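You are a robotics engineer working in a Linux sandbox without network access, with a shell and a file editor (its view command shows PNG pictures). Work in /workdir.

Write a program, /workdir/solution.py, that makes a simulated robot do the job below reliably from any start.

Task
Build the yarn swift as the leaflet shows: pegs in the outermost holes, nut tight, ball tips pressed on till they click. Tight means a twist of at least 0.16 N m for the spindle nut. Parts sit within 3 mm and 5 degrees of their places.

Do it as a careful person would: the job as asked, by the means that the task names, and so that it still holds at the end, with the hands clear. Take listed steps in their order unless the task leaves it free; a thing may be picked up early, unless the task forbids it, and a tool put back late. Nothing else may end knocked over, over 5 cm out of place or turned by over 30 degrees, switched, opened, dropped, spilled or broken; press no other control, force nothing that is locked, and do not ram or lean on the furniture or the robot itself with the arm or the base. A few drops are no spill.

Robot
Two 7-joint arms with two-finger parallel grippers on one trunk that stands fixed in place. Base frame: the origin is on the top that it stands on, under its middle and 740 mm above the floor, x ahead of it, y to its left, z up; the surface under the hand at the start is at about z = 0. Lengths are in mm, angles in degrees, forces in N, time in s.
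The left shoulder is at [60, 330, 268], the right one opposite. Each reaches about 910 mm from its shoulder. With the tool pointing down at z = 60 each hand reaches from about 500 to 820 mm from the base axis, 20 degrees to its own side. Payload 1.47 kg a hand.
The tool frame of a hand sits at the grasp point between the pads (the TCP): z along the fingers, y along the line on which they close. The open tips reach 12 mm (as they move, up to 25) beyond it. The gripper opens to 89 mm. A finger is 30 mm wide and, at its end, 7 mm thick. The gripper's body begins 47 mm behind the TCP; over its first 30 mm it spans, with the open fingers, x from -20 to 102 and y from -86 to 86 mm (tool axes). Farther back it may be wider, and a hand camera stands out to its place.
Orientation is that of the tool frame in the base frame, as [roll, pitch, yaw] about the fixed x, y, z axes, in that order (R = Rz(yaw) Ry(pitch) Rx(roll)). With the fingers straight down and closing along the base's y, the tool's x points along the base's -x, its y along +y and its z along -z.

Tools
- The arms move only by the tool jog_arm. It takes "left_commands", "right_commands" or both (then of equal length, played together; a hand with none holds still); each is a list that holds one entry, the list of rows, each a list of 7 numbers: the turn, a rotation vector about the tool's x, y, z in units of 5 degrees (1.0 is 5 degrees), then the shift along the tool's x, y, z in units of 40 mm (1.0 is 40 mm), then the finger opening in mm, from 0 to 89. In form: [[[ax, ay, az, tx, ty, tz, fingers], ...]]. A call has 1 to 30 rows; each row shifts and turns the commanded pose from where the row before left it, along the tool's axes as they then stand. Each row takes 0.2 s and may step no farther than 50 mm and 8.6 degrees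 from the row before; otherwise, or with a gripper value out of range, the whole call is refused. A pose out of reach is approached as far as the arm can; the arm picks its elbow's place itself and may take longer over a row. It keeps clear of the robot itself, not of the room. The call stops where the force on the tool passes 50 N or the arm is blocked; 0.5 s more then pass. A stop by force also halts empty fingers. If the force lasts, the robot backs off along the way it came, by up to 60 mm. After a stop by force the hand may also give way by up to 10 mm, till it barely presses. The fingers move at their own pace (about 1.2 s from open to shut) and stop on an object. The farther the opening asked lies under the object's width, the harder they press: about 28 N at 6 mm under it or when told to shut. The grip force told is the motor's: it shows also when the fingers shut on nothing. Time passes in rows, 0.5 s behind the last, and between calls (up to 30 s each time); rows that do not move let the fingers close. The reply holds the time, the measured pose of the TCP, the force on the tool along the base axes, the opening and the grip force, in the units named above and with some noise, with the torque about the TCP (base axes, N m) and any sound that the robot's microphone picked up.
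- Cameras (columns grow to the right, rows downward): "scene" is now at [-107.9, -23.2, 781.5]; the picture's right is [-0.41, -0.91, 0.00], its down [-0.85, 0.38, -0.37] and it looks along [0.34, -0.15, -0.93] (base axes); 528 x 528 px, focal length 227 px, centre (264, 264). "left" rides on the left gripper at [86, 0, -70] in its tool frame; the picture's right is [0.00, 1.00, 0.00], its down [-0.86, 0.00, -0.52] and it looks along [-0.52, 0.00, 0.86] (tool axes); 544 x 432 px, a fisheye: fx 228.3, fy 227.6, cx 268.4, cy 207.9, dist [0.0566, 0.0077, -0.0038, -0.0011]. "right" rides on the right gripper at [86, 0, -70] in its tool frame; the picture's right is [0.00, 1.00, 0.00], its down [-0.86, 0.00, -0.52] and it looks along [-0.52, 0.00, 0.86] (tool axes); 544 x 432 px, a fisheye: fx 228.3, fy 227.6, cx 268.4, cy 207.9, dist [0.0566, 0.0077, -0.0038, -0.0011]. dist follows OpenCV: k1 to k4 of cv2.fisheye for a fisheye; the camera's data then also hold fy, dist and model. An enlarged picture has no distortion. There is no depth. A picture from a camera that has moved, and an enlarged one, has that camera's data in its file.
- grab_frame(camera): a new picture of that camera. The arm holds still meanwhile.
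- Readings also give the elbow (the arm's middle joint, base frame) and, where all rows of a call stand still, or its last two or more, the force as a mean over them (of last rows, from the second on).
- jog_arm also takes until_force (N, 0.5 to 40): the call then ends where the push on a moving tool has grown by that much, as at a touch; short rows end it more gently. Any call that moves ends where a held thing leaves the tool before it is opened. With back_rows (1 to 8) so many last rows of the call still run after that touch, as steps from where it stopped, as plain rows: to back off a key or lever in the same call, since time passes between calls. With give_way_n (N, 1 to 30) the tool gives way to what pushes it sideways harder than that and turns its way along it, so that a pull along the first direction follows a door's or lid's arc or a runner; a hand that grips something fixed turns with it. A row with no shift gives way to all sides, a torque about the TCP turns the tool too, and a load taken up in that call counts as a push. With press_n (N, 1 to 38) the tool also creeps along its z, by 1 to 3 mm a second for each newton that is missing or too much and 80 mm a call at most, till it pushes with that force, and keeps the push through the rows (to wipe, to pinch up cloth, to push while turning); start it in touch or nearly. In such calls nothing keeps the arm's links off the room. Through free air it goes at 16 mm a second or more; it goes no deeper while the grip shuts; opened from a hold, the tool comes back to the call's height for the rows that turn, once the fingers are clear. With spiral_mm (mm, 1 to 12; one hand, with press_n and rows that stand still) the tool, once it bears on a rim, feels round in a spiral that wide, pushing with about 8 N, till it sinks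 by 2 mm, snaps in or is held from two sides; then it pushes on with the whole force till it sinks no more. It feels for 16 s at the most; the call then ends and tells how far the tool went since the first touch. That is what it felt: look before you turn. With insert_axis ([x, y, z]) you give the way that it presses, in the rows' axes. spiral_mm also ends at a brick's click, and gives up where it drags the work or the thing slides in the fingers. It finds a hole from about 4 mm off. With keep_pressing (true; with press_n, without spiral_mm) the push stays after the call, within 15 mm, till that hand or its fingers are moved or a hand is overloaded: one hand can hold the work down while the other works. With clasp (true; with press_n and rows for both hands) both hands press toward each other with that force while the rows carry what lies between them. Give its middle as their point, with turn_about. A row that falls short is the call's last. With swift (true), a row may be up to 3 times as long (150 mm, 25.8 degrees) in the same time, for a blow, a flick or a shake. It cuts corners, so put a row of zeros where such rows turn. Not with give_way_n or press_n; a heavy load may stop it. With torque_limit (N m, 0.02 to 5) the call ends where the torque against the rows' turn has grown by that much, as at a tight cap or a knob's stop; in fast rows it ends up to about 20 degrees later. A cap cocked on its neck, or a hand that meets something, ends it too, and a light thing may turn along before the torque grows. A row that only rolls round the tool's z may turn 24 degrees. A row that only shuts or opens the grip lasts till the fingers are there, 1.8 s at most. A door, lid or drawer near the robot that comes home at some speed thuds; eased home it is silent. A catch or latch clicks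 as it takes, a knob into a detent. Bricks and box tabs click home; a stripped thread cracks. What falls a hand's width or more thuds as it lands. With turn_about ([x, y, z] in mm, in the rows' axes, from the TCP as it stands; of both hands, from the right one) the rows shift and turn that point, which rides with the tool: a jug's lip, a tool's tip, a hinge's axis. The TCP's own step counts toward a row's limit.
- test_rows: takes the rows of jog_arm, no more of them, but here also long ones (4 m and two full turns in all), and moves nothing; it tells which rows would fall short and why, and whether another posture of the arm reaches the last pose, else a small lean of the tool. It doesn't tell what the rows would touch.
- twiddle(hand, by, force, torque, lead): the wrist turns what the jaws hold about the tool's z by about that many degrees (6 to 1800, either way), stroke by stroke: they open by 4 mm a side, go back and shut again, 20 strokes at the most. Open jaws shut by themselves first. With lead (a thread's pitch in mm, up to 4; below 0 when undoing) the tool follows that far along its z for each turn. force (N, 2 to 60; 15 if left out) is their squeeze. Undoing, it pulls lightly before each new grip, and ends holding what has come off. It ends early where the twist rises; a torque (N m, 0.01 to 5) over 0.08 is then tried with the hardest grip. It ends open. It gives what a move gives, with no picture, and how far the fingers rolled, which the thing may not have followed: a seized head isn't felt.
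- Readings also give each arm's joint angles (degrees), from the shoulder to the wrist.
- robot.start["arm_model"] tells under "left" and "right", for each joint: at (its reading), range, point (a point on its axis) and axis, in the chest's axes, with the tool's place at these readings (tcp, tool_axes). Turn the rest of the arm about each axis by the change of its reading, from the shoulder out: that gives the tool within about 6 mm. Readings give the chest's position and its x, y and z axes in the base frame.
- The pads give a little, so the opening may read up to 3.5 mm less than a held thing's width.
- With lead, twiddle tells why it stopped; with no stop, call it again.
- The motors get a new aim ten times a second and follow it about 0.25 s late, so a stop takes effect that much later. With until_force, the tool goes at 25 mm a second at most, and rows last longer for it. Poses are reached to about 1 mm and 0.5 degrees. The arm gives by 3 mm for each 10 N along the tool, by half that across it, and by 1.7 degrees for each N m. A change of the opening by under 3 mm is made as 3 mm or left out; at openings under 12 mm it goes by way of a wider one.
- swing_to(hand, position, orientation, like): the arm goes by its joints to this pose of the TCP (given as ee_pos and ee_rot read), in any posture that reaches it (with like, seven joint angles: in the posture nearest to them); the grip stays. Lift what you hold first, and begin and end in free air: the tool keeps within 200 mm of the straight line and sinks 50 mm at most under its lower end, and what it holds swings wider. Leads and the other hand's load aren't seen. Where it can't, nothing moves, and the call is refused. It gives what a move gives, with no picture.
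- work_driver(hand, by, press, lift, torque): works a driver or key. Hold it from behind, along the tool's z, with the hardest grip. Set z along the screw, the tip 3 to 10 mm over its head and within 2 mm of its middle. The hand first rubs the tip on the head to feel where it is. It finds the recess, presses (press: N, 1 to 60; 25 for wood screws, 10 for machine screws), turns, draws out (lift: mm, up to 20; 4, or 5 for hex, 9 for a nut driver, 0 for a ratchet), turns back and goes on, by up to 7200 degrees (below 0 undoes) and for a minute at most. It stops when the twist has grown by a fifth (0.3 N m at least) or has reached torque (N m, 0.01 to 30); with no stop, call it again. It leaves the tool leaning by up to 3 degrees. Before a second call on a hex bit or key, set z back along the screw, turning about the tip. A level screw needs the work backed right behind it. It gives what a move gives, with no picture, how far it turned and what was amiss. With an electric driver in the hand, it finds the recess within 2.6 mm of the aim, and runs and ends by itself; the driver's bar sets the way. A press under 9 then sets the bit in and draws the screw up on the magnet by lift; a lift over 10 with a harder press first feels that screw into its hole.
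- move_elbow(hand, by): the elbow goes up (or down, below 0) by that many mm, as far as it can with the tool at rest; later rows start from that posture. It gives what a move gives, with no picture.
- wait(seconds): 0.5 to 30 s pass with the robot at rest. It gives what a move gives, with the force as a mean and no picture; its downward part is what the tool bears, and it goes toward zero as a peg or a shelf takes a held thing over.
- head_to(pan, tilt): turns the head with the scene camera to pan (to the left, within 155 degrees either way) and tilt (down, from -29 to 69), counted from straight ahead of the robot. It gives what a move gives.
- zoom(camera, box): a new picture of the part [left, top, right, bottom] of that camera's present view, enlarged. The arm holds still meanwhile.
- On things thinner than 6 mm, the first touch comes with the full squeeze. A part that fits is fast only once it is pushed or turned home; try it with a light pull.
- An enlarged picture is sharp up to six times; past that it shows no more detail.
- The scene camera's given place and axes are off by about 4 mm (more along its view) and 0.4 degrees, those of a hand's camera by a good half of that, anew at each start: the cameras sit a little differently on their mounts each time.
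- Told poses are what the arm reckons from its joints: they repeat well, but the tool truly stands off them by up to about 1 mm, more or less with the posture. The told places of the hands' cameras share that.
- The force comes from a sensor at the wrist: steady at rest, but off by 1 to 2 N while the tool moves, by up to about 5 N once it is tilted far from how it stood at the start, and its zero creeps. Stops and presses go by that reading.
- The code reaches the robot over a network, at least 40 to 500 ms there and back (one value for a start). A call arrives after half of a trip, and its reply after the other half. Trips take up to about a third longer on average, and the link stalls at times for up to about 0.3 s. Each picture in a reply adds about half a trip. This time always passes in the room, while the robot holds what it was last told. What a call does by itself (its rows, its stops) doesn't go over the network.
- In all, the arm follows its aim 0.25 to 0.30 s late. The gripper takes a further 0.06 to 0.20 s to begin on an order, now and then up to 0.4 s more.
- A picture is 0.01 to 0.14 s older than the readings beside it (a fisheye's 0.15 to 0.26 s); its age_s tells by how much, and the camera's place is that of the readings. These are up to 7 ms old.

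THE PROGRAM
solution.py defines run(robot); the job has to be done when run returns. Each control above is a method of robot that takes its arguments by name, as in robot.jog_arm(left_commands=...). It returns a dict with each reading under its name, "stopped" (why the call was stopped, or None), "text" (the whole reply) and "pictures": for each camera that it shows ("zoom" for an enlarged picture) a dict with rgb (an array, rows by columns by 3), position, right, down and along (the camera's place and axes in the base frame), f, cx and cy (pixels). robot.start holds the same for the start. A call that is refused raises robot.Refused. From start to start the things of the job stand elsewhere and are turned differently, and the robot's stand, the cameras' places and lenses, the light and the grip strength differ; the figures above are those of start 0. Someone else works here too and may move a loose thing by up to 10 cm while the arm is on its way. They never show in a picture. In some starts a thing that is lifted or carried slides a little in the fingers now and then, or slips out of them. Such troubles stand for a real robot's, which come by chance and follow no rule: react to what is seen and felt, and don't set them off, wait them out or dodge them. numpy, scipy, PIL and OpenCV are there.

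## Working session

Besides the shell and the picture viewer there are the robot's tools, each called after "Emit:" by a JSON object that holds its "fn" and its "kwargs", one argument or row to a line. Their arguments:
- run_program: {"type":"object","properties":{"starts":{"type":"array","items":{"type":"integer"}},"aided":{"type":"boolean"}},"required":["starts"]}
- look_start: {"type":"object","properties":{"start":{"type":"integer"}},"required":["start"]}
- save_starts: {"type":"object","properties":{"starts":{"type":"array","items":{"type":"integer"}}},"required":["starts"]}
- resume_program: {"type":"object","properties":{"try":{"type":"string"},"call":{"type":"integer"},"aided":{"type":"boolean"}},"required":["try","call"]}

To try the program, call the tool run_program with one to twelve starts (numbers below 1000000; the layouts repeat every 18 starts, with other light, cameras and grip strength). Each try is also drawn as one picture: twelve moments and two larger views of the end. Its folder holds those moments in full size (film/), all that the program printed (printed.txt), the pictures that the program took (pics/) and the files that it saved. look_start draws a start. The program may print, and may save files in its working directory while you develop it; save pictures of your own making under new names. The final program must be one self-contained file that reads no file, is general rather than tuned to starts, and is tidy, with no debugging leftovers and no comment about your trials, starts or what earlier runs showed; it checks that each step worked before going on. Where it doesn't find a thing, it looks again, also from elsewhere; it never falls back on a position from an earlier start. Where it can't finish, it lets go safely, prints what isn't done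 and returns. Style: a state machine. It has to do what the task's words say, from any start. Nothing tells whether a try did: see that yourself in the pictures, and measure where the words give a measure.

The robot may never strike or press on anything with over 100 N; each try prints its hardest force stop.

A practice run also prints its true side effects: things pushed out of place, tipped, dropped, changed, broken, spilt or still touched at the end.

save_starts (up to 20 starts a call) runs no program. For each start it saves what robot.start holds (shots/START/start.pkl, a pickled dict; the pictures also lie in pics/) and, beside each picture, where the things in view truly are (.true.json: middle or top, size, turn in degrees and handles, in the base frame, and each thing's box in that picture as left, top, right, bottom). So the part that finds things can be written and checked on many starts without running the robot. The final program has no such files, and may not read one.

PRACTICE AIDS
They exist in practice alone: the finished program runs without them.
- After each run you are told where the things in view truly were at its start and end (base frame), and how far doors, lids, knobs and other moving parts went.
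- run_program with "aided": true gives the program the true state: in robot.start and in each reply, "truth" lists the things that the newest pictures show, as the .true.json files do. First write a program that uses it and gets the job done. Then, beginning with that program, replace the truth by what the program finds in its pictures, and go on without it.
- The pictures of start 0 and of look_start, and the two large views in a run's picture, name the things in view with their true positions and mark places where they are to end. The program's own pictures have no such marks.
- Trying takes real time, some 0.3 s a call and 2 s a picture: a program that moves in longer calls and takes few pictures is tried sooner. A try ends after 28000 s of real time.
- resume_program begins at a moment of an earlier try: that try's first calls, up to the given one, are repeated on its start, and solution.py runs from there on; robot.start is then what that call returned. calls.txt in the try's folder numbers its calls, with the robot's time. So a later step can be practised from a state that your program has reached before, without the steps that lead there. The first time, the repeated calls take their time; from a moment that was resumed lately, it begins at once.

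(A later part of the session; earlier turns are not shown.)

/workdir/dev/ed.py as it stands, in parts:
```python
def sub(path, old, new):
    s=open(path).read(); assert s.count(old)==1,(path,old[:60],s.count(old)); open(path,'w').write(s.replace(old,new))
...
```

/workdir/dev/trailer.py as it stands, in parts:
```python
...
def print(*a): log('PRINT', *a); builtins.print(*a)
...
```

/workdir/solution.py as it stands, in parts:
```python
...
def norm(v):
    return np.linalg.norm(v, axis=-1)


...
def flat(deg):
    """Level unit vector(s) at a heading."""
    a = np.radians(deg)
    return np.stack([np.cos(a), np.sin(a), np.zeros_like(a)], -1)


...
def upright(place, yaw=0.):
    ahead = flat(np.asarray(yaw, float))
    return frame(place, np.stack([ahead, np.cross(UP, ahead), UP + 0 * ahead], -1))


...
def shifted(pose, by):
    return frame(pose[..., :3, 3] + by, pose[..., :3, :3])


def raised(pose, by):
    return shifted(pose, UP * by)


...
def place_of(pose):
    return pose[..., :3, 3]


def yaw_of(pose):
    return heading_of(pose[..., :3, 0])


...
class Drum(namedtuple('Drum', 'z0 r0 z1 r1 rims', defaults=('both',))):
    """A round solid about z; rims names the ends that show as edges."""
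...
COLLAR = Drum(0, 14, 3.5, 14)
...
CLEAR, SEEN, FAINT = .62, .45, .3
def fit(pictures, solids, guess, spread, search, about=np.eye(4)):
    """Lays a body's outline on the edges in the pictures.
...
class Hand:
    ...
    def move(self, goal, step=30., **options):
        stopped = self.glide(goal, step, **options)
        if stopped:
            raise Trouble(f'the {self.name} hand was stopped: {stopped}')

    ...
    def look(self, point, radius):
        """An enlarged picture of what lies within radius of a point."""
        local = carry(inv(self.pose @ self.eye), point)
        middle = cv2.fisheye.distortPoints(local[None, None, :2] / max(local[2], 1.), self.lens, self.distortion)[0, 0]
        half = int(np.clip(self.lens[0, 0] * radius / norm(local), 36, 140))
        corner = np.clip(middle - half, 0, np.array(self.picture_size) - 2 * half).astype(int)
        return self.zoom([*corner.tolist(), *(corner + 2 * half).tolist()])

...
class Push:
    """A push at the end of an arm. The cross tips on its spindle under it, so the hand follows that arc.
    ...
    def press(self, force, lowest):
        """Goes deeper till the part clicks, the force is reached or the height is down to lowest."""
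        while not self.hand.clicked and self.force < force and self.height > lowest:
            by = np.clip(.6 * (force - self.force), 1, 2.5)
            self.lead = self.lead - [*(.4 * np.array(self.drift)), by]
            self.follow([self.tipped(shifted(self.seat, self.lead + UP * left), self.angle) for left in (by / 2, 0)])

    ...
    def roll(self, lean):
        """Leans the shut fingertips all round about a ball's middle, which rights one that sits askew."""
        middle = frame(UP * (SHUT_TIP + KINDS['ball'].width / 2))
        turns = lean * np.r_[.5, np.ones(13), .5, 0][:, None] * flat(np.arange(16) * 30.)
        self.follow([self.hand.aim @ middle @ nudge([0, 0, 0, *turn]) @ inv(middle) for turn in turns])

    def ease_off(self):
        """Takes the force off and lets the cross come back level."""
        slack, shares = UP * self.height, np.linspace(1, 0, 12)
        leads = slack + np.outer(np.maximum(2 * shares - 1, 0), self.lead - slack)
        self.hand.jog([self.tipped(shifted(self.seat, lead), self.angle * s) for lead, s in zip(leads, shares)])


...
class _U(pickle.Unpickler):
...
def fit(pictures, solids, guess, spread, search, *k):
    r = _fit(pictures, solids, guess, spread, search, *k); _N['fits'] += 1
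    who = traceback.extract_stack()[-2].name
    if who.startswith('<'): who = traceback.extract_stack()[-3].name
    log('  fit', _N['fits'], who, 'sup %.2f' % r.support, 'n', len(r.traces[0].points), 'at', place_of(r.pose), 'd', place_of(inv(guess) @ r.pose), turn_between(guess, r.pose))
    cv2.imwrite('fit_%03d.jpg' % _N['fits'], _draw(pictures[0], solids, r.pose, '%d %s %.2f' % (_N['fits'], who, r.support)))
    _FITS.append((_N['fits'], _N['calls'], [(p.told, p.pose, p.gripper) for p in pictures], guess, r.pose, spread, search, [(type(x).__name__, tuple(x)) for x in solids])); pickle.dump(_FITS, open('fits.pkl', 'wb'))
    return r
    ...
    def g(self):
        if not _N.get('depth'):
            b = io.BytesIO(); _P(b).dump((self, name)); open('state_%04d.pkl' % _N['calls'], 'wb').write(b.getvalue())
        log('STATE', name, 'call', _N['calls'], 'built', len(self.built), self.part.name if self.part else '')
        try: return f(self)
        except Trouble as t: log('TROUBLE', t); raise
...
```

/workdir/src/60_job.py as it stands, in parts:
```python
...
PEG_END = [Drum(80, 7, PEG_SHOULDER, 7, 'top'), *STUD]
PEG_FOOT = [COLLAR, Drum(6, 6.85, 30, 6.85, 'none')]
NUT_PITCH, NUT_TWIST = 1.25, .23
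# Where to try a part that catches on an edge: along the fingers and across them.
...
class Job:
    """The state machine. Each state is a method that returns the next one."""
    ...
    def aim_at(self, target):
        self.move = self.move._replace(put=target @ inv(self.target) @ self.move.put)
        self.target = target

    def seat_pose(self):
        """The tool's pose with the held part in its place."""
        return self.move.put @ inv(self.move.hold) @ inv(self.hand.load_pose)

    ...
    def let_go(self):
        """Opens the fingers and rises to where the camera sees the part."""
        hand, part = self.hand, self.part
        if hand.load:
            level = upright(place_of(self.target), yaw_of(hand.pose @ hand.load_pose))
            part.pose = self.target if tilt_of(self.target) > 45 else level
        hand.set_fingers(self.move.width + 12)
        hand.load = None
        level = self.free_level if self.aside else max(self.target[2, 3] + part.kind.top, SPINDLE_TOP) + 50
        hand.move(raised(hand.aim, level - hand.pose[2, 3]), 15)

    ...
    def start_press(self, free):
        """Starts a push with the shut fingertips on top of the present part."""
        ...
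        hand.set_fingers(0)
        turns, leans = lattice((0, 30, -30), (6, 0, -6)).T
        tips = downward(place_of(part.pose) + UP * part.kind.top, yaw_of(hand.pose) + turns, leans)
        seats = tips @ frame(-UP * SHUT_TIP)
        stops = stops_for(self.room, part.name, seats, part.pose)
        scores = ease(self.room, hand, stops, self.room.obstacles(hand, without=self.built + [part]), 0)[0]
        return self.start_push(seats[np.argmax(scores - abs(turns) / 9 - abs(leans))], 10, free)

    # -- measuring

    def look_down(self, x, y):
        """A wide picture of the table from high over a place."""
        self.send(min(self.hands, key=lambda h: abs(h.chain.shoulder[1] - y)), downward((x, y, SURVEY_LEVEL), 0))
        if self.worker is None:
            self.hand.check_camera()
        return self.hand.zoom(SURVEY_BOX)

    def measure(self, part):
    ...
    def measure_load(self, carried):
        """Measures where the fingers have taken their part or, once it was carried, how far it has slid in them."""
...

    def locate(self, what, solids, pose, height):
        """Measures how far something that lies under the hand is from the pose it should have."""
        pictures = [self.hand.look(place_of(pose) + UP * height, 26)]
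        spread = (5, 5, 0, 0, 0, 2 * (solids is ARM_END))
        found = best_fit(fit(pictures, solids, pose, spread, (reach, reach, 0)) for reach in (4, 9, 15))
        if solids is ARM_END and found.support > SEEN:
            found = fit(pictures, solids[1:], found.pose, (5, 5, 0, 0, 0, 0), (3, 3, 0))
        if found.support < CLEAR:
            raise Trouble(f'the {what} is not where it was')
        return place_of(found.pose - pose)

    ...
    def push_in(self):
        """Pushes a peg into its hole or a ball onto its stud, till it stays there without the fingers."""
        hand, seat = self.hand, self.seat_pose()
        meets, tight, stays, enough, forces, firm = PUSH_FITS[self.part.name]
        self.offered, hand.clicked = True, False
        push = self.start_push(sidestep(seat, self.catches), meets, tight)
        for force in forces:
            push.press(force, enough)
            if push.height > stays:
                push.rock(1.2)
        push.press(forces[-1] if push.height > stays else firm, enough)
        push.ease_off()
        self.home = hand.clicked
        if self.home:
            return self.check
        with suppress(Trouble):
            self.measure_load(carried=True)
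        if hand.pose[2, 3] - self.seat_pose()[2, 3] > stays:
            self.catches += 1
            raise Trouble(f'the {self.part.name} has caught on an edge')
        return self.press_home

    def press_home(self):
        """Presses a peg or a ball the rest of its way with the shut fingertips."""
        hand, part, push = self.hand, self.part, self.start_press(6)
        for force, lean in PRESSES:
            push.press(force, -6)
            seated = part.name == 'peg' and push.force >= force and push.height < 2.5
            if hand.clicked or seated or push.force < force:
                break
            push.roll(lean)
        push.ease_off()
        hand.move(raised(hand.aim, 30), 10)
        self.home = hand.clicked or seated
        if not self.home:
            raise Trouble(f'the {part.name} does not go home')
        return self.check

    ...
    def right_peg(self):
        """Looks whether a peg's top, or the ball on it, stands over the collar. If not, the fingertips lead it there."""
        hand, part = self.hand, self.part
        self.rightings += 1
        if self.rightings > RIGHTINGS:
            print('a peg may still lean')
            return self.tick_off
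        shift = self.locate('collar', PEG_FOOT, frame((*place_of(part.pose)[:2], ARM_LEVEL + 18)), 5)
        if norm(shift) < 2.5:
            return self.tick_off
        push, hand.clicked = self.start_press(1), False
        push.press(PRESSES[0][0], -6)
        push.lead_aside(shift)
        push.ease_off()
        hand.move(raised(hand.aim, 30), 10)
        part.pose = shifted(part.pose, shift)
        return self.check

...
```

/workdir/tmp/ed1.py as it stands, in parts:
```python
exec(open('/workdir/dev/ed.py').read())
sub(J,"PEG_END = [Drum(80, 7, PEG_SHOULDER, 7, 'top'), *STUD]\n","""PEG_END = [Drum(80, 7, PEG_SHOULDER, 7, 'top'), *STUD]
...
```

View /workdir/tmp/a.png

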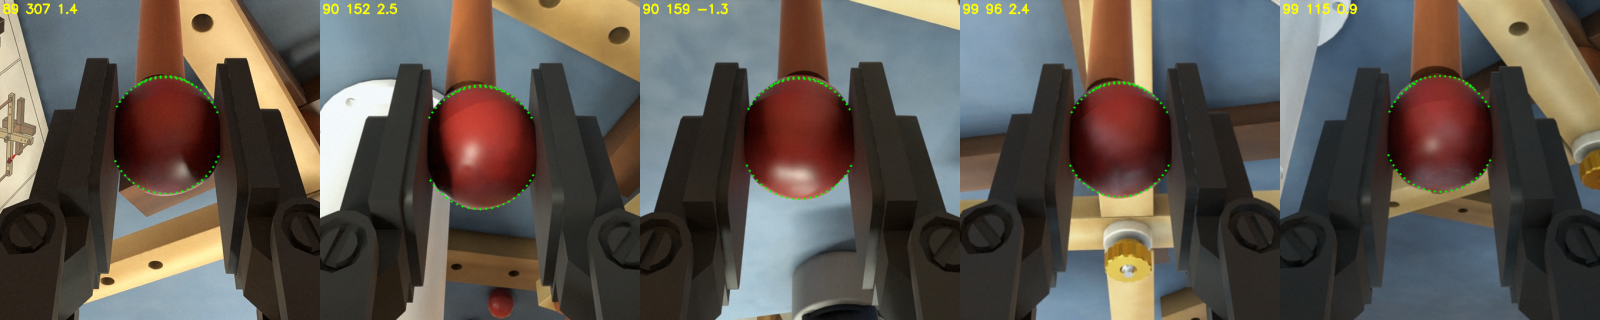

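```bash
cd /workdir; for a in "042_start89 307" "042_start90 152" "042_start90 159" "042_start99 96" "042_start99 115"; do set -- $a; echo "== $a"; python3 - $1 $2 <<'E'
import re,sys
log=open(f'/workdir/runs/{sys.argv[1]}/log.txt').read(); P=re.split(r'^(?=STATE )',log,flags=re.M)
i=[k for k,p in enumerate(P) if f'fit {sys.argv[2]} measure_load' in p][0]
for p in P[i-2:i+3]:
    print(p.split('\n')[0], ' '.join(f'{a}/{b}{"r" if "rock" in c else ""}' for a,b,c in re.findall(r'push F (\S+) h (\S+)(.*)',p)), re.findall(r'heard: \w+|TROUBLE.*|measure_load.* d \[.*?\]',p))
E
done
```

```text
== 042_start89 307
STATE pick call 717 built 12 ball  ['measure_load sup 0.89 n 62 at [ 211.6 -164.1    0. ] d [-0.3  0.  -0. ]']
STATE bring call 726 built 12 ball  ['measure_load sup 0.66 n 62 at [405.6  35.7 238.5] d [-0.   0.2  1. ]']
STATE push_in call 729 built 12 ball 0.6/12.1 2.5/9.3 3.6/8.5 3.1/7.1r 3.5/6.8 3.8/6.6 4.5/6.1 5.3/5.9 6.0/5.2 6.8/4.9 7.0/3.0 ['measure_load sup 0.93 n 61 at [406.1  34.3 181.3] d [-0.   0.1  1.2]']
STATE press_home call 745 built 12 ball 0.7/8.0 2.9/5.1 5.3/4.3 7.1/3.9 9.2/3.4 9.8/0.5 ['heard: snap']
STATE check call 759 built 12 ball  []
== 042_start90 152
STATE pick call 564 built 13 ball  ['measure_load sup 0.82 n 61 at [ 281.9 -567.3    0. ] d [ 0.6 -0.3  0. ]']
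STATE bring call 573 built 13 ball  ['measure_load sup 0.92 n 62 at [ 121.4 -130.5  239. ] d [-0.   0.9  1. ]']
STATE push_in call 577 built 13 ball 0.4/11.7 2.5/9.7 3.9/8.4 3.9/8.0r 4.0/7.8 4.8/7.4 5.7/6.9 6.4/6.6 6.8/5.5 6.6/3.4 ['measure_load sup 0.78 n 58 at [ 121.1 -127.8  183.6] d [ 0.  -0.4  3.1]']
STATE press_home call 592 built 13 ball 0.9/8.1 3.5/5.4 6.3/4.6 8.5/3.7 11.2/3.3 15.0/3.1 18.0/2.9 18.7/2.5r 21.6/2.2 24.0/1.3 25.1/1.1 26.2/0.2 25.8/-0.3r 28.1/-0.2 30.3/-1.4 32.9/-2.4 33.8/-2.9 35.5/-2.8 36.0/-3.4r ['TROUBLE the ball does not go home']
STATE recover call 623 built 13 ball  []
== 042_start90 159
STATE pick call 667 built 14 ball  ['measure_load sup 0.87 n 63 at [ 128.7 -624.     0. ] d [-0.3  0.1 -0. ]']
STATE bring call 676 built 14 ball  ['measure_load sup 0.94 n 63 at [392.3 -52.2 237.7] d [0.  0.  0.7]']
STATE push_in call 680 built 14 ball 0.0/12.6 2.2/9.1 2.6/8.2 2.9/7.6 3.6/7.0 4.2/6.3 4.6/6.2 4.9/5.3 5.7/5.2 6.3/4.7 7.1/4.1 ['measure_load sup 0.88 n 59 at [401.7 -56.7 182.3] d [ 0.  -0.   0.8]']
STATE press_home call 698 built 14 ball 0.9/8.3 2.2/6.1 4.7/4.6 6.1/3.3 8.8/2.8 10.4/2.0 12.9/1.4 12.2/-3.0 ['heard: snap']
STATE check call 716 built 14 ball  []
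== 042_start99 96
STATE pick call 467 built 12 ball  ['measure_load sup 0.93 n 61 at [ 312.  -123.9   -0. ] d [-0.  0.  0.]']
STATE bring call 476 built 12 ball  ['measure_load sup 0.97 n 59 at [435.4 464.6 239.3] d [ 0.  -0.1  1.4]']
STATE push_in call 480 built 12 ball -0.5/12.1 1.3/8.7 2.4/7.4 2.4/6.5 3.3/6.3 3.7/5.6 4.4/5.5 4.8/4.4 ['measure_load sup 0.90 n 59 at [435.7 466.9 182.4] d [0.  0.2 0.7]']
STATE press_home call 493 built 12 ball 0.4/8.0 2.6/5.8 4.4/4.6 7.2/3.9 10.0/3.7 13.0/3.3 16.2/3.0 17.3/2.8 18.5/2.8 18.9/2.2r 20.8/2.1 22.8/1.0 24.7/0.5 25.5/-0.0 26.9/-0.3 27.0/-0.9r 28.9/-0.7 31.7/-0.7 33.5/-1.1 34.4/-1.1 34.8/-1.7r ['TROUBLE the ball does not go home']
STATE recover call 526 built 12 ball  []
== 042_start99 115
STATE pick call 678 built 15 ball  ['measure_load sup 0.85 n 58 at [ 88.5 -36.1   0. ] d [0.  0.2 0. ]']
STATE bring call 689 built 15 ball  ['measure_load sup 0.94 n 56 at [158.4 468.4 238.4] d [-0.  -0.3  0.7]']
STATE push_in call 693 built 15 ball 0.6/12.6 2.3/9.1 3.2/8.3 4.2/7.7 4.8/7.2 6.0/6.4 6.4/5.5 6.6/4.6 8.4/4.5 ['measure_load sup 0.95 n 56 at [152.3 463.1 182. ] d [ 0.  -0.  -0.1]']
STATE press_home call 707 built 15 ball 0.6/8.6 3.1/5.7 5.8/4.7 8.2/3.5 10.4/2.9 13.4/1.7 16.1/0.8 17.7/0.4 14.9/-3.6 ['heard: snap']
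STATE check call 728 built 15 ball  []
```

```bash
cd /workdir; cat > tmp/ed2.py <<'E'
exec(open('/workdir/dev/ed.py').read())
sub(J,"PEG_FOOT = [COLLAR, Drum(6, 6.85, 30, 6.85, 'none')]\n","PEG_FOOT, UNDER_BALL = [COLLAR, Drum(6, 6.85, 30, 6.85, 'none')], [Drum(-36, 6.85, -10, 6.85, 'none')]\n")
sub(A,'''        """Goes deeper till the part clicks, the force is reached or the height is down to lowest."""
        while not self.hand.clicked and self.force < force and self.height > lowest:''','''        """Goes deeper till the force is reached or the height is down to lowest."""
        while self.force < force and self.height > lowest:''')
sub(J,'''        self.home = hand.clicked
        if self.home:
            return self.check
        with suppress(Trouble):
            self.measure_load(carried=True)
        if hand.pose[2, 3] - self.seat_pose()[2, 3] > stays:
            self.catches += 1
''','''        with suppress(Trouble):
            self.measure_load(carried=True)
        amiss = hand.pose[2, 3] - self.seat_pose()[2, 3] > stays or self.part.name == 'ball' and self.beside_peg()
        if amiss and not hand.clicked and not self.bears_pull():
            self.catches += 1
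''')
sub(J,"        hand, part, push = self.hand, self.part, self.start_press(6)\n","        hand, part = self.hand, self.part\n        push = self.start_press(1 if hand.clicked else 6)\n")
sub(J,"        push, hand.clicked = self.start_press(1), False\n","        push = self.start_press(1)\n")
sub(J,'''    # -- measuring
''','''    def bears_pull(self):
        """Lifts the held part a little beyond the cross's play. If it hangs on to the swift, it is lowered again."""
        hand, rest, low = self.hand, self.hand.thrust, self.hand.aim
        hand.move(raised(low, 24), 2)
        stuck = hand.thrust < rest - 1.6
        if stuck:
            hand.move(low, 2)
        return stuck

    # -- measuring
''')
sub(J,'''    def locate(self, what, solids, pose, height):''','''    def beside_peg(self):
        """Whether the held ball stands beside the line of its peg."""
        pose = upright(place_of(self.hand.pose @ self.hand.load_pose), yaw_of(self.hand.pose))
        found = fit([self.hand.look(place_of(pose), 36)], UNDER_BALL, pose, (0, 5, 0, 2, 0, 0), (0, 10, 0))
        return found.support > CLEAR and norm(place_of(found.pose - pose)) > 1.8

    def locate(self, what, solids, pose, height):''')
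sub(J,'''        """Looks whether a peg's top, or the ball on it, stands over the collar. If not, the fingertips lead it there."""''','''        """Looks whether a peg's top, or its ball, stands over the collar. If not, the fingertips lead it there."""''')
E
python3 tmp/ed2.py; cat > tmp/ext.py <<'E'

def _truth(hand, near=None):
    return [(t.get('name')[-4:], t.get('centre'), t.get('tilt')) for t in hand.readings.get('truth', []) if t.get('centre') and (near is None or t['centre'][2] > 120 and norm(np.array(t['centre'][:2]) - near[:2]) < 40)]
_loc = Job.locate
def _locate(self, what, *a):
    r = _loc(self, what, *a)
    if what == 'collar':
        T = _truth(self.hand, place_of(self.part.pose)); log('LEAN', len(self.built), r, 'truth', T)
        _N['bt'] = max([t[2] or 0 for t in T if t[0] == ' tip'], default=0)
    return r
Job.locate = _locate
_tick = Job.tick_off
def _tick_off(self):
    k = ('fix', len(self.built)); n = _N.get(k, 0)
    if self.part.name == 'ball' and _N.get('bt', 0) >= 3 and n < 3:
        _N[k] = n + 1; log('FIX', n); self.rightings = 0
        push = self.start_press(1); push.press((18, 18, 26)[n], -6)
        if n == 1: push.roll(5)
        push.ease_off(); self.hand.move(raised(self.hand.aim, 30), 10)
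        return self.check
    return _tick(self)
Job.tick_off = _tick_off
_pin = Job.push_in
def _push_in(self):
    if len(self.built) == 15 and not _N.get('off'):
        _N['off'] = 1; g = np.random.default_rng(int(abs(self.target[0, 3]) * 100)); by = flat(g.uniform(0, 360)) * g.uniform(2.2, 4.5); log('AIMOFF', by)
        self.aim_at(shifted(self.target, by))
    return _pin(self)
Job.push_in = _push_in
_fo = Push.follow
def _f2(s, poses):
    _fo(s, poses); log('      tilts', [t[2] for t in _truth(s.hand, place_of(s.seat))])
Push.follow = _f2
_bp = Job.bears_pull
def _bears(self):
    r = _bp(self); log('PULL', r); return r
Job.bears_pull = _bears
_fin = Job.finish
def _finish(self):
    log('END', _truth(self.hand)); return _fin(self)
Job.finish = _finish
E
python3 dev/build.py dev; cat tmp/ext.py >> solution.py; python3 -c "compile(open('/workdir/solution.py').read(),'s','exec')"; grep -n "def push_in" -A45 src/60_job.py; cat tmp/mock.py | head -60
```

```text
499:    def push_in(self):
500-        """Pushes a peg into its hole or a ball onto its stud, till it stays there without the fingers."""
501-        hand, seat = self.hand, self.seat_pose()
502-        meets, tight, stays, enough, forces, firm = PUSH_FITS[self.part.name]
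503-        self.offered, hand.clicked = True, False
504-        push = self.start_push(sidestep(seat, self.catches), meets, tight)
505-        for force in forces:
506-            push.press(force, enough)
507-            if push.height > stays:
508-                push.rock(1.2)
509-        push.press(forces[-1] if push.height > stays else firm, enough)
510-        push.ease_off()
511-        with suppress(Trouble):
512-            self.measure_load(carried=True)
513-        amiss = hand.pose[2, 3] - self.seat_pose()[2, 3] > stays or self.part.name == 'ball' and self.beside_peg()
514-        if amiss and not hand.clicked and not self.bears_pull():
515-            self.catches += 1
516-            raise Trouble(f'the {self.part.name} has caught on an edge')
517-        return self.press_home
518-
519-    def press_home(self):
520-        """Presses a peg or a ball the rest of its way with the shut fingertips."""
521-        hand, part = self.hand, self.part
522-        push = self.start_press(1 if hand.clicked else 6)
523-        for force, lean in PRESSES:
524-            push.press(force, -6)
525-            seated = part.name == 'peg' and push.force >= force and push.height < 2.5
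526-            if hand.clicked or seated or push.force < force:
527-                break
528-            push.roll(lean)
529-        push.ease_off()
530-        hand.move(raised(hand.aim, 30), 10)
531-        self.home = hand.clicked or seated
532-        if not self.home:
533-            raise Trouble(f'the {part.name} does not go home')
534-        return self.check
535-
536-    def calibrate(self):
537-        """Measures the base from several sides, which also corrects the place of the hand's camera."""
538-        hand, base = self.hand, self.part
539-        hand.set_fingers(70)
540-        azimuth = heading_of(place_of(base.pose) - hand.chain.shoulder)
541-        tip, pictures = place_of(base.pose) + UP * SPINDLE_TOP, []
542-        for turn, back, height in ((-110, 0, 55), (0, 0, 55), (110, 0, 55), (70, 70, 45)):
543-            self.send(hand, downward(tip + UP * height - flat(azimuth + turn) * back, azimuth + turn))
544-            pictures.append(hand.look(tip - UP * 50, 50))
# kinematic stand-in for the robot, to shake out slips of the pen; injects random troubles
exec(open('dev/lib.py').read())
import traceback,random
class Mock:
    class Refused(Exception): pass
    def __init__(s,st,p): s.start=pickle.load(open(f'shots/{st}/start.pkl','rb')); s.r={k:v for k,v in s.start.items() if k!='pictures'}; s.p=p; s.n=0
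    def set(s,n,P,q=None):
        h=s.H[n]; s.r[n+'_ee_pos']=place_of(P); s.r[n+'_ee_rot']=Rot.from_matrix(P[:3,:3]).as_euler('xyz',degrees=True)
        if q is None:
            q,ok=h.chain.inverse(P); q=q[0]
            if not ok[0]: print('   out of reach',n,place_of(P).round(),q.round(),traceback.extract_stack()[-6].name,traceback.extract_stack()[-5].name)
        s.r[n+'_joint angles']=q
    def out(s,stopped=None,**k): s.n+=1; return dict(s.r,stopped=stopped,text='',**k)
    def swing_to(s,hand,position,orientation,like): s.set(hand,frame(position,Rot.from_euler('xyz',orientation,degrees=True).as_matrix()),np.array(like)); return s.out()
    def jog_arm(s,left_commands=None,right_commands=None,**o):
        n='left' if left_commands else 'right'; rows=np.array((left_commands or right_commands)[0]); assert 1<=len(rows)<=30
        P=s.H[n].aim
        for r in rows:
            assert norm(r[3:6])*40<=50 and norm(r[:3])*5<=8.6,r
            P=P@nudge([*(r[3:6]*40),*(r[:3]*5)])
        s.set(n,P); w=rows[-1,6]; j=s.job; who=[f.name for f in traceback.extract_stack()]
        if w>0: s.r[n+'_width'],s.r[n+'_finger_force']=w,0
        elif 'close_on_part' in who: s.r[n+'_width'],s.r[n+'_finger_force']=j.move.width-1,26
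        elif s.r[n+'_finger_force']<1 or s.H[n].load and random.random()<s.p/10: s.r[n+'_width'],s.r[n+'_finger_force']=0,20
        if 'tighten' in who: s.r[n+'_ft_torque']=[0,0,s.r[n+'_ft_torque'][2]+.05]
        return s.out('touch' if 'drag' in who and o.get('until_force')==3 else None)
    def twiddle(s,hand,**k): s.set(hand,s.job.move.put); s.r[hand+'_width'],s.r[hand+'_finger_force']=38,0; return s.out('tight')
    def zoom(s,camera,box):
        T=s.H[camera].pose@s.H[camera].eye
        return s.out(pictures={'zoom':dict(rgb=np.zeros((8,8,3)),position=place_of(T),right=T[:3,0],down=T[:3,1],along=T[:3,2],f=900,cx=272,cy=272)})
def mock(st,p=0,seed=0):
    global fit_rest,fit,shows,fit_mount,turn_of,best_fit,sight,table_sides
    random.seed(seed); truth=fake_room(st); m=Mock(st,p); job=Job.__new__(Job)
    table_sides=lambda pics:truth.table_sides
    job.__init__(m); m.H={h.name:h for h in job.hands}; m.job=job
    fit=lambda pics,sol,g,*a:Fit(g,.9 if random.random()>p else .1,[]); fit_mount=lambda a,b,g:(np.eye(4),g); turn_of=lambda a,b:random.uniform(-12,8)*(not job.squarings); best_fit=lambda f:next(iter(f))
    def fit_rest(pic,part):
        if part.fallen or getattr(part,'tossed',0)==len(part.misses): return Fit(part.pose,.9,[])
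        part.tossed=len(part.misses); t=random.choice(RESTS[part.name]); print('   tossed',part.name,t)
        return Fit(part.ground@upright((0,0,0),random.uniform(0,360)*(not part.kind.length))@resting(part.name,t),.9,[])
    def shows(pic,sol,pose): return .9 if not (isinstance(sol[0],Notch) or sol is SPINDLE) or job.part.name in('base','lower arm') else .1
    def sight(pic,kind): return [Sighting(1.3,q.pose) for q in truth.parts if q.kind.patch==kind!='peg']+[Sighting(1.3,upright((random.uniform(100,450),random.uniform(-500,400),0),random.uniform(0,360)))]*(kind=='peg')
    f=Push.__dict__.get('_f',Push.follow); Push._f=f
    def follow(s,poses):
        f(s,poses); s.force=max(0,(12-s.lead[2])*.9); s.height=max(s.lead[2]*1.0,0); s.drift=[0,0]
        if job.part.name=='ball' and s.force>12: s.hand.clicked=True
    Push.follow=follow
    job.run(job.survey); print(st,seed,'built',len(job.built),'calls',m.n,flush=True)
_travel=Room.travel
def travel(room,h,goal):
    q,ok=h.chain.inverse(goal); c=room.clearance(h,q,room.obstacles(h),gripper_balls(h.width))[0]
    if c<0: print('   tight goal %.0f'%c,h.name,place_of(goal).round(),traceback.extract_stack()[-3].name)
    _travel(room,h,goal)
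Room.travel=travel
if __name__=='__main__':
    for a in sys.argv[2:]: mock(int(a),float(sys.argv[1]),int(a))
```

```bash
cd /workdir; timeout 500 python3 tmp/mock.py 0.02 17 3 2>&1 | tail -12; cp -r src tmp/src_056
```

```text
the hole is not where it was
The yarn swift is built.
17 17 built 16 calls 697
the washer is not in the fingers as it was taken
the nut is not in the fingers as it was taken
The yarn swift is built.
3 3 built 16 calls 678
```

Emit:
{"fn": "run_program", "kwargs": {
  "starts": [145,143,127,131,133,101,90,99,120,97,106,135],
  "aided": true
}}

```text
start 145: the program ran to its end; ended at 1373 s after 786 calls; force stops 0; side effects: none; picture: runs/056_start145/film.png
truly, at the start (base frame, mm): 
truly, at the end (base frame, mm): swift base middle [271.0, 363.0, 58.0], turned -36.0 degrees; cross foot middle [271.0, 363.0, 11.0], turned -125.0 degrees; spacer column middle [271.0, 363.0, 42.0], turned 13.0 degrees; bearing ring middle [271.0, 364.0, 92.0], turned -124.0 degrees; bearing ring middle [271.0, 363.0, 66.0], turned 17.0 degrees; swift arm middle [272.0, 363.0, 79.0], turned -35.0 degrees; swift arm middle [272.0, 363.0, 79.0], turned 56.0 degrees; yarn peg middle [159.0, 198.0, 130.0], turned -66.0 degrees; yarn peg middle [107.0, 477.0, 130.0], turned 53.0 degrees; yarn peg middle [436.0, 250.0, 130.0], turned -35.0 degrees; yarn peg middle [384.0, 528.0, 130.0], turned -5.0 degrees; spindle nut middle [271.0, 363.0, 105.0], turned 53.0 degrees; ball tip middle [159.0, 198.0, 189.0], turned 23.0 degrees; ball tip middle [436.0, 250.0, 189.0], turned 86.0 degrees; ball tip middle [107.0, 477.0, 189.0], turned 128.0 degrees; ball tip middle [384.0, 528.0, 189.0], turned 89.0 degrees
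the ball has caught on an edge
The yarn swift is built.

start 143: the program ran to its end; ended at 933 s after 553 calls; force stops 0; side effects: none; picture: runs/056_start143/film.png
truly, at the start (base frame, mm): 
truly, at the end (base frame, mm): swift base middle [304.0, 202.0, 58.0], turned -57.0 degrees; cross foot middle [303.0, 201.0, 11.0], turned 33.0 degrees; spacer column middle [303.0, 201.0, 42.0], turned -80.0 degrees; bearing ring middle [304.0, 201.0, 92.0], turned 125.0 degrees; bearing ring middle [304.0, 201.0, 66.0], turned -50.0 degrees; swift arm middle [303.0, 201.0, 79.0], turned -61.0 degrees; swift arm middle [303.0, 200.0, 79.0], turned 29.0 degrees; yarn peg middle [206.0, 375.0, 130.0], turned 14.0 degrees; yarn peg middle [401.0, 27.0, 130.0], turned -46.0 degrees; yarn peg middle [299.0, -17.0, 64.0], turned -68.0 degrees; yarn peg middle [351.0, 3.0, 64.0], turned -69.0 degrees; spindle nut middle [304.0, 202.0, 105.0], turned -120.0 degrees; ball tip middle [97.0, -95.0, 12.0], turned 22.0 degrees; ball tip middle [43.0, -89.0, 12.0], turned 15.0 degrees; ball tip middle [211.0, -164.0, 12.0], turned 31.0 degrees; ball tip middle [264.0, -129.0, 12.0], turned -6.0 degrees
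the hole is not where it was
the hole is not where it was
the hole is not where it was
the hole is not where it was
the hole is not where it was
the hole is not where it was
the hole is not where it was
the hole is not where it was
the hole is not where it was
the hole is not where it was
the hole is not where it was
the hole is not where it was
Not done: peg, peg, ball, ball, ball, ball

start 127: the program ran to its end; ended at 1306 s after 825 calls; force stops 0; side effects: none; picture: runs/056_start127/film.png
truly, at the start (base frame, mm): 
truly, at the end (base frame, mm): swift base middle [273.0, 358.0, 58.0], turned -39.0 degrees; cross foot middle [273.0, 358.0, 11.0], turned -129.0 degrees; spacer column middle [273.0, 358.0, 42.0], turned 9.0 degrees; bearing ring middle [273.0, 359.0, 92.0], turned -129.0 degrees; bearing ring middle [273.0, 358.0, 66.0], turned 14.0 degrees; swift arm middle [273.0, 358.0, 79.0], turned -39.0 degrees; swift arm middle [273.0, 358.0, 79.0], turned 52.0 degrees; yarn peg middle [397.0, 515.0, 130.0], turned 20.0 degrees; yarn peg middle [429.0, 233.0, 130.0], turned -39.0 degrees; yarn peg middle [150.0, 201.0, 130.0], turned -84.0 degrees; yarn peg middle [117.0, 483.0, 130.0], turned 35.0 degrees; spindle nut middle [273.0, 358.0, 105.0], turned 77.0 degrees; ball tip middle [150.0, 201.0, 189.0], turned 42.0 degrees; ball tip middle [118.0, 483.0, 189.0], turned 171.0 degrees; ball tip middle [429.0, 233.0, 189.0], turned 36.0 degrees; ball tip middle [397.0, 515.0, 189.0], turned 83.0 degrees
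the fingers did not close on the ball
The yarn swift is built.

start 131: the program ran to its end; ended at 1405 s after 941 calls; force stops 0; side effects: none; picture: runs/056_start131/film.png
truly, at the start (base frame, mm): 
truly, at the end (base frame, mm): swift base middle [273.0, 394.0, 58.0], turned -120.0 degrees; cross foot middle [273.0, 394.0, 11.0], turned 150.0 degrees; spacer column middle [273.0, 394.0, 42.0], turned -1.0 degrees; bearing ring middle [274.0, 394.0, 92.0], turned 19.0 degrees; bearing ring middle [273.0, 394.0, 66.0], turned -1.0 degrees; swift arm middle [274.0, 394.0, 79.0], turned 61.0 degrees; swift arm middle [274.0, 395.0, 79.0], turned -29.0 degrees; yarn peg middle [99.0, 492.0, 130.0], turned 59.0 degrees; yarn peg middle [448.0, 298.0, 130.0], turned -31.0 degrees; yarn peg middle [370.0, 569.0, 130.0], turned 0.0 degrees; yarn peg middle [177.0, 219.0, 130.0], turned -89.0 degrees; spindle nut middle [273.0, 394.0, 105.0], turned 35.0 degrees; ball tip middle [99.0, 492.0, 189.0], turned 173.0 degrees; ball tip middle [177.0, 219.0, 189.0], turned -6.0 degrees; ball tip middle [448.0, 298.0, 189.0], turned 112.0 degrees; ball tip middle [369.0, 569.0, 189.0], turned 84.0 degrees
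the foot is not where it was seen
the ball has caught on an edge
the ball has caught on an edge
The yarn swift is built.

start 133: the program ran to its end; ended at 1551 s after 918 calls; force stops 0; side effects: none; picture: runs/056_start133/film.png
truly, at the start (base frame, mm): 
truly, at the end (base frame, mm): swift base middle [273.0, -277.0, 58.0], turned -33.0 degrees; cross foot middle [273.0, -278.0, 11.0], turned 57.0 degrees; spacer column middle [273.0, -277.0, 42.0], turned -59.0 degrees; bearing ring middle [273.0, -277.0, 92.0], turned 19.0 degrees; swift arm middle [273.0, -277.0, 79.0], turned -33.0 degrees; swift arm middle [273.0, -276.0, 79.0], turned 57.0 degrees; yarn peg middle [383.0, -110.0, 130.0], turned 42.0 degrees; yarn peg middle [164.0, -444.0, 130.0], turned -43.0 degrees; yarn peg middle [107.0, -167.0, 130.0], turned 42.0 degrees; yarn peg middle [441.0, -387.0, 130.0], turned -19.0 degrees; spindle nut middle [273.0, -277.0, 105.0], turned 67.0 degrees; ball tip middle [383.0, -110.0, 189.0], turned 139.0 degrees; ball tip middle [107.0, -167.0, 189.0], turned 134.0 degrees; ball tip middle [164.0, -444.0, 189.0], turned 40.0 degrees; ball tip middle [441.0, -387.0, 189.0], turned 23.0 degrees
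the ball has caught on an edge
the ball has caught on an edge
the right hand was stopped: stopped in row 12 (right hand): the force on the tool changed by as much as was asked; the commanded pose now lies on the row's line, as far along as the tool got
the right hand was stopped: stopped in row 12 (right hand): the force on the tool changed by as much as was asked; the commanded pose now lies on the row's line, as far along as the tool got
the right hand was stopped: stopped in row 12 (right hand): the force on the tool changed by as much as was asked; the commanded pose now lies on the row's line, as far along as the tool got
the right hand was stopped: stopped in row 12 (right hand): the force on the tool changed by as much as was asked; the commanded pose now lies on the row's line, as far along as the tool got
the cross stays askew by 15 degrees
The yarn swift is built.

start 101: the program ran to its end; ended at 1462 s after 975 calls; force stops 0; side effects: none; picture: runs/056_start101/film.png
truly, at the start (base frame, mm): 
truly, at the end (base frame, mm): swift base middle [280.0, 385.0, 58.0], turned -29.0 degrees; cross foot middle [279.0, 385.0, 11.0], turned -119.0 degrees; spacer column middle [279.0, 385.0, 42.0], turned 31.0 degrees; bearing ring middle [280.0, 386.0, 92.0], turned -35.0 degrees; swift arm middle [280.0, 385.0, 79.0], turned -29.0 degrees; swift arm middle [280.0, 385.0, 79.0], turned 61.0 degrees; yarn peg middle [184.0, 211.0, 130.0], turned -92.0 degrees; yarn peg middle [455.0, 289.0, 130.0], turned -59.0 degrees; yarn peg middle [105.0, 481.0, 130.0], turned 16.0 degrees; yarn peg middle [377.0, 560.0, 130.0], turned -34.0 degrees; spindle nut middle [280.0, 385.0, 105.0], turned 114.0 degrees; ball tip middle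 [184.0, 211.0, 189.0], turned 70.0 degrees; ball tip middle [105.0, 481.0, 189.0], turned 148.0 degrees; ball tip middle [455.0, 289.0, 189.0], turned 79.0 degrees
the fingers did not close on the foot
the left hand was stopped: stopped in row 10 (left hand): the held thing left the tool; the commanded pose is now the measured one
the ball has caught on an edge
The yarn swift is built.

start 90: the program ran to its end; ended at 1146 s after 750 calls; force stops 0; side effects: none; picture: runs/056_start90/film.png
truly, at the start (base frame, mm): 
truly, at the end (base frame, mm): swift base middle [308.0, -235.0, 58.0], turned -35.0 degrees; cross foot middle [307.0, -235.0, 11.0], turned 55.0 degrees; spacer column middle [307.0, -235.0, 42.0], turned -71.0 degrees; bearing ring middle [308.0, -234.0, 92.0], turned 31.0 degrees; bearing ring middle [307.0, -235.0, 66.0], turned -11.0 degrees; swift arm middle [308.0, -235.0, 79.0], turned -33.0 degrees; swift arm middle [308.0, -235.0, 79.0], turned 57.0 degrees; yarn peg middle [199.0, -402.0, 130.0], turned -40.0 degrees; yarn peg middle [417.0, -68.0, 130.0], turned 14.0 degrees; yarn peg middle [141.0, -125.0, 130.0], turned 28.0 degrees; yarn peg middle [475.0, -345.0, 130.0], turned -64.0 degrees; spindle nut middle [308.0, -235.0, 105.0], turned 115.0 degrees; ball tip middle [475.0, -345.0, 189.0], turned 118.0 degrees; ball tip middle [417.0, -68.0, 189.0], turned 133.0 degrees; ball tip middle [199.0, -402.0, 189.0], turned 53.0 degrees; ball tip middle [142.0, -126.0, 189.0], turned 108.0 degrees
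The yarn swift is built.

start 99: the program ran to its end; ended at 1271 s after 768 calls; force stops 0; side effects: none; picture: runs/056_start99/film.png
truly, at the start (base frame, mm): 
truly, at the end (base frame, mm): swift base middle [296.0, 328.0, 58.0], turned -134.0 degrees; cross foot middle [296.0, 328.0, 11.0], turned 136.0 degrees; spacer column middle [296.0, 328.0, 42.0], turned -63.0 degrees; bearing ring middle [296.0, 327.0, 92.0], turned 0.0 degrees; swift arm middle [297.0, 328.0, 79.0], turned 45.0 degrees; swift arm middle [297.0, 328.0, 79.0], turned -45.0 degrees; yarn peg middle [156.0, 469.0, 130.0], turned 29.0 degrees; yarn peg middle [438.0, 186.0, 130.0], turned -61.0 degrees; yarn peg middle [438.0, 468.0, 130.0], turned -34.0 degrees; yarn peg middle [155.0, 187.0, 130.0], turned -106.0 degrees; spindle nut middle [296.0, 328.0, 105.0], turned 57.0 degrees; ball tip middle [437.0, 187.0, 189.0], turned 52.0 degrees; ball tip middle [156.0, 469.0, 189.0], turned 130.0 degrees; ball tip middle [155.0, 187.0, 189.0], turned 23.0 degrees; ball tip middle [437.0, 468.0, 190.0], turned 112.0 degrees
the ball has caught on an edge
The yarn swift is built.

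start 120: the program ran to its end; ended at 1469 s after 946 calls; force stops 0; side effects: none; picture: runs/056_start120/film.png
truly, at the start (base frame, mm): 
truly, at the end (base frame, mm): swift base middle [264.0, -119.0, 58.0], turned -152.0 degrees; cross foot middle [264.0, -119.0, 11.0], turned 117.0 degrees; spacer column middle [264.0, -119.0, 42.0], turned 27.0 degrees; bearing ring middle [264.0, -119.0, 92.0], turned 70.0 degrees; bearing ring middle [264.0, -118.0, 66.0], turned 48.0 degrees; swift arm middle [264.0, -117.0, 79.0], turned 34.0 degrees; swift arm middle [264.0, -117.0, 79.0], turned 126.0 degrees; yarn peg middle [381.0, -280.0, 130.0], turned -6.0 degrees; yarn peg middle [148.0, 45.0, 130.0], turned 63.0 degrees; yarn peg middle [98.0, -229.0, 130.0], turned 62.0 degrees; yarn peg middle [430.0, -6.0, 130.0], turned 3.0 degrees; spindle nut middle [264.0, -119.0, 105.0], turned 167.0 degrees; ball tip middle [429.0, -6.0, 189.0], turned 153.0 degrees; ball tip middle [98.0, -229.0, 189.0], turned 176.0 degrees; ball tip middle [148.0, 45.0, 189.0], turned 82.0 degrees; ball tip middle [381.0, -280.0, 189.0], turned 32.0 degrees
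the fingers did not close on the spacer
the ball does not go home
the ball does not go home
the cross stays askew by 17 degrees
The yarn swift is built.

start 97: the program ran to its end; ended at 1268 s after 762 calls; force stops 0; side effects: none; picture: runs/056_start97/film.png
truly, at the start (base frame, mm): 
truly, at the end (base frame, mm): swift base middle [272.0, -288.0, 58.0], turned -32.0 degrees; cross foot middle [271.0, -288.0, 11.0], turned 58.0 degrees; spacer column middle [272.0, -288.0, 42.0], turned -57.0 degrees; bearing ring middle [272.0, -287.0, 92.0], turned 35.0 degrees; bearing ring middle [272.0, -288.0, 66.0], turned 22.0 degrees; swift arm middle [272.0, -288.0, 79.0], turned -32.0 degrees; swift arm middle [272.0, -288.0, 79.0], turned 60.0 degrees; yarn peg middle [103.0, -182.0, 130.0], turned 89.0 degrees; yarn peg middle [373.0, -115.0, 130.0], turned 28.0 degrees; yarn peg middle [171.0, -460.0, 130.0], turned -77.0 degrees; yarn peg middle [442.0, -393.0, 130.0], turned -48.0 degrees; spindle nut middle [272.0, -288.0, 105.0], turned 63.0 degrees; ball tip middle [373.0, -115.0, 189.0], turned 141.0 degrees; ball tip middle [172.0, -460.0, 189.0], turned 15.0 degrees; ball tip middle [103.0, -182.0, 189.0], turned 157.0 degrees; ball tip middle [442.0, -393.0, 189.0], turned 24.0 degrees
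The yarn swift is built.

start 106: the program ran to its end; ended at 1230 s after 772 calls; force stops 0; side effects: none; picture: runs/056_start106/film.png
truly, at the start (base frame, mm): 
truly, at the end (base frame, mm): swift base middle [280.0, -230.0, 58.0], turned -108.0 degrees; cross foot middle [280.0, -230.0, 11.0], turned -18.0 degrees; spacer column middle [280.0, -231.0, 42.0], turned -33.0 degrees; bearing ring middle [281.0, -231.0, 92.0], turned 39.0 degrees; bearing ring middle [281.0, -231.0, 66.0], turned 21.0 degrees; swift arm middle [281.0, -230.0, 79.0], turned 69.0 degrees; swift arm middle [281.0, -230.0, 79.0], turned -20.0 degrees; yarn peg middle [94.0, -160.0, 130.0], turned 56.0 degrees; yarn peg middle [469.0, -300.0, 130.0], turned -35.0 degrees; yarn peg middle [208.0, -416.0, 130.0], turned -82.0 degrees; yarn peg middle [354.0, -44.0, 130.0], turned -6.0 degrees; spindle nut middle [280.0, -230.0, 105.0], turned 172.0 degrees; ball tip middle [94.0, -160.0, 189.0], turned 141.0 degrees; ball tip middle [208.0, -416.0, 189.0], turned 27.0 degrees; ball tip middle [469.0, -300.0, 189.0], turned 76.0 degrees; ball tip middle [354.0, -44.0, 189.0], turned 76.0 degrees
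the ball has caught on an edge
The yarn swift is built.

start 135: the program ran to its end; ended at 1847 s after 955 calls; force stops 0; side effects: none; picture: runs/056_start135/film.png
truly, at the start (base frame, mm): 
truly, at the end (base frame, mm): swift base middle [297.0, 328.0, 58.0], turned -134.0 degrees; cross foot middle [296.0, 328.0, 11.0], turned -43.0 degrees; spacer column middle [297.0, 328.0, 42.0], turned -61.0 degrees; bearing ring middle [297.0, 328.0, 92.0], turned -9.0 degrees; swift arm middle [298.0, 329.0, 79.0], turned 45.0 degrees; swift arm middle [297.0, 329.0, 79.0], turned -44.0 degrees; yarn peg middle [154.0, 469.0, 130.0], turned 2.0 degrees; yarn peg middle [440.0, 189.0, 130.0], turned -58.0 degrees; yarn peg middle [439.0, 471.0, 130.0], turned -29.0 degrees; yarn peg middle [157.0, 188.0, 130.0], turned -118.0 degrees; spindle nut middle [297.0, 328.0, 105.0], turned 80.0 degrees; ball tip middle [439.0, 190.0, 189.0], turned 54.0 degrees; ball tip middle [181.0, 441.0, 100.0], turned -92.0 degrees; ball tip middle [157.0, 188.0, 189.0], turned 22.0 degrees; ball tip middle [439.0, 471.0, 189.0], turned 108.0 degrees
the foot is not where it was seen
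the ball does not go home
the ball is not in its place
the ball is not where it was seen
the fingers did not close on the ball
the ball is not where it was seen
the ball is not where it was seen
the ball is not where it was seen
the ball is not where it was seen
the ball cannot be brought to its place from where it seems to lie
the ball cannot be brought to its place from where it seems to lie
the ball cannot be brought to its place from where it seems to lie
the ball cannot be brought to its place from where it seems to lie
Not done: ball
```

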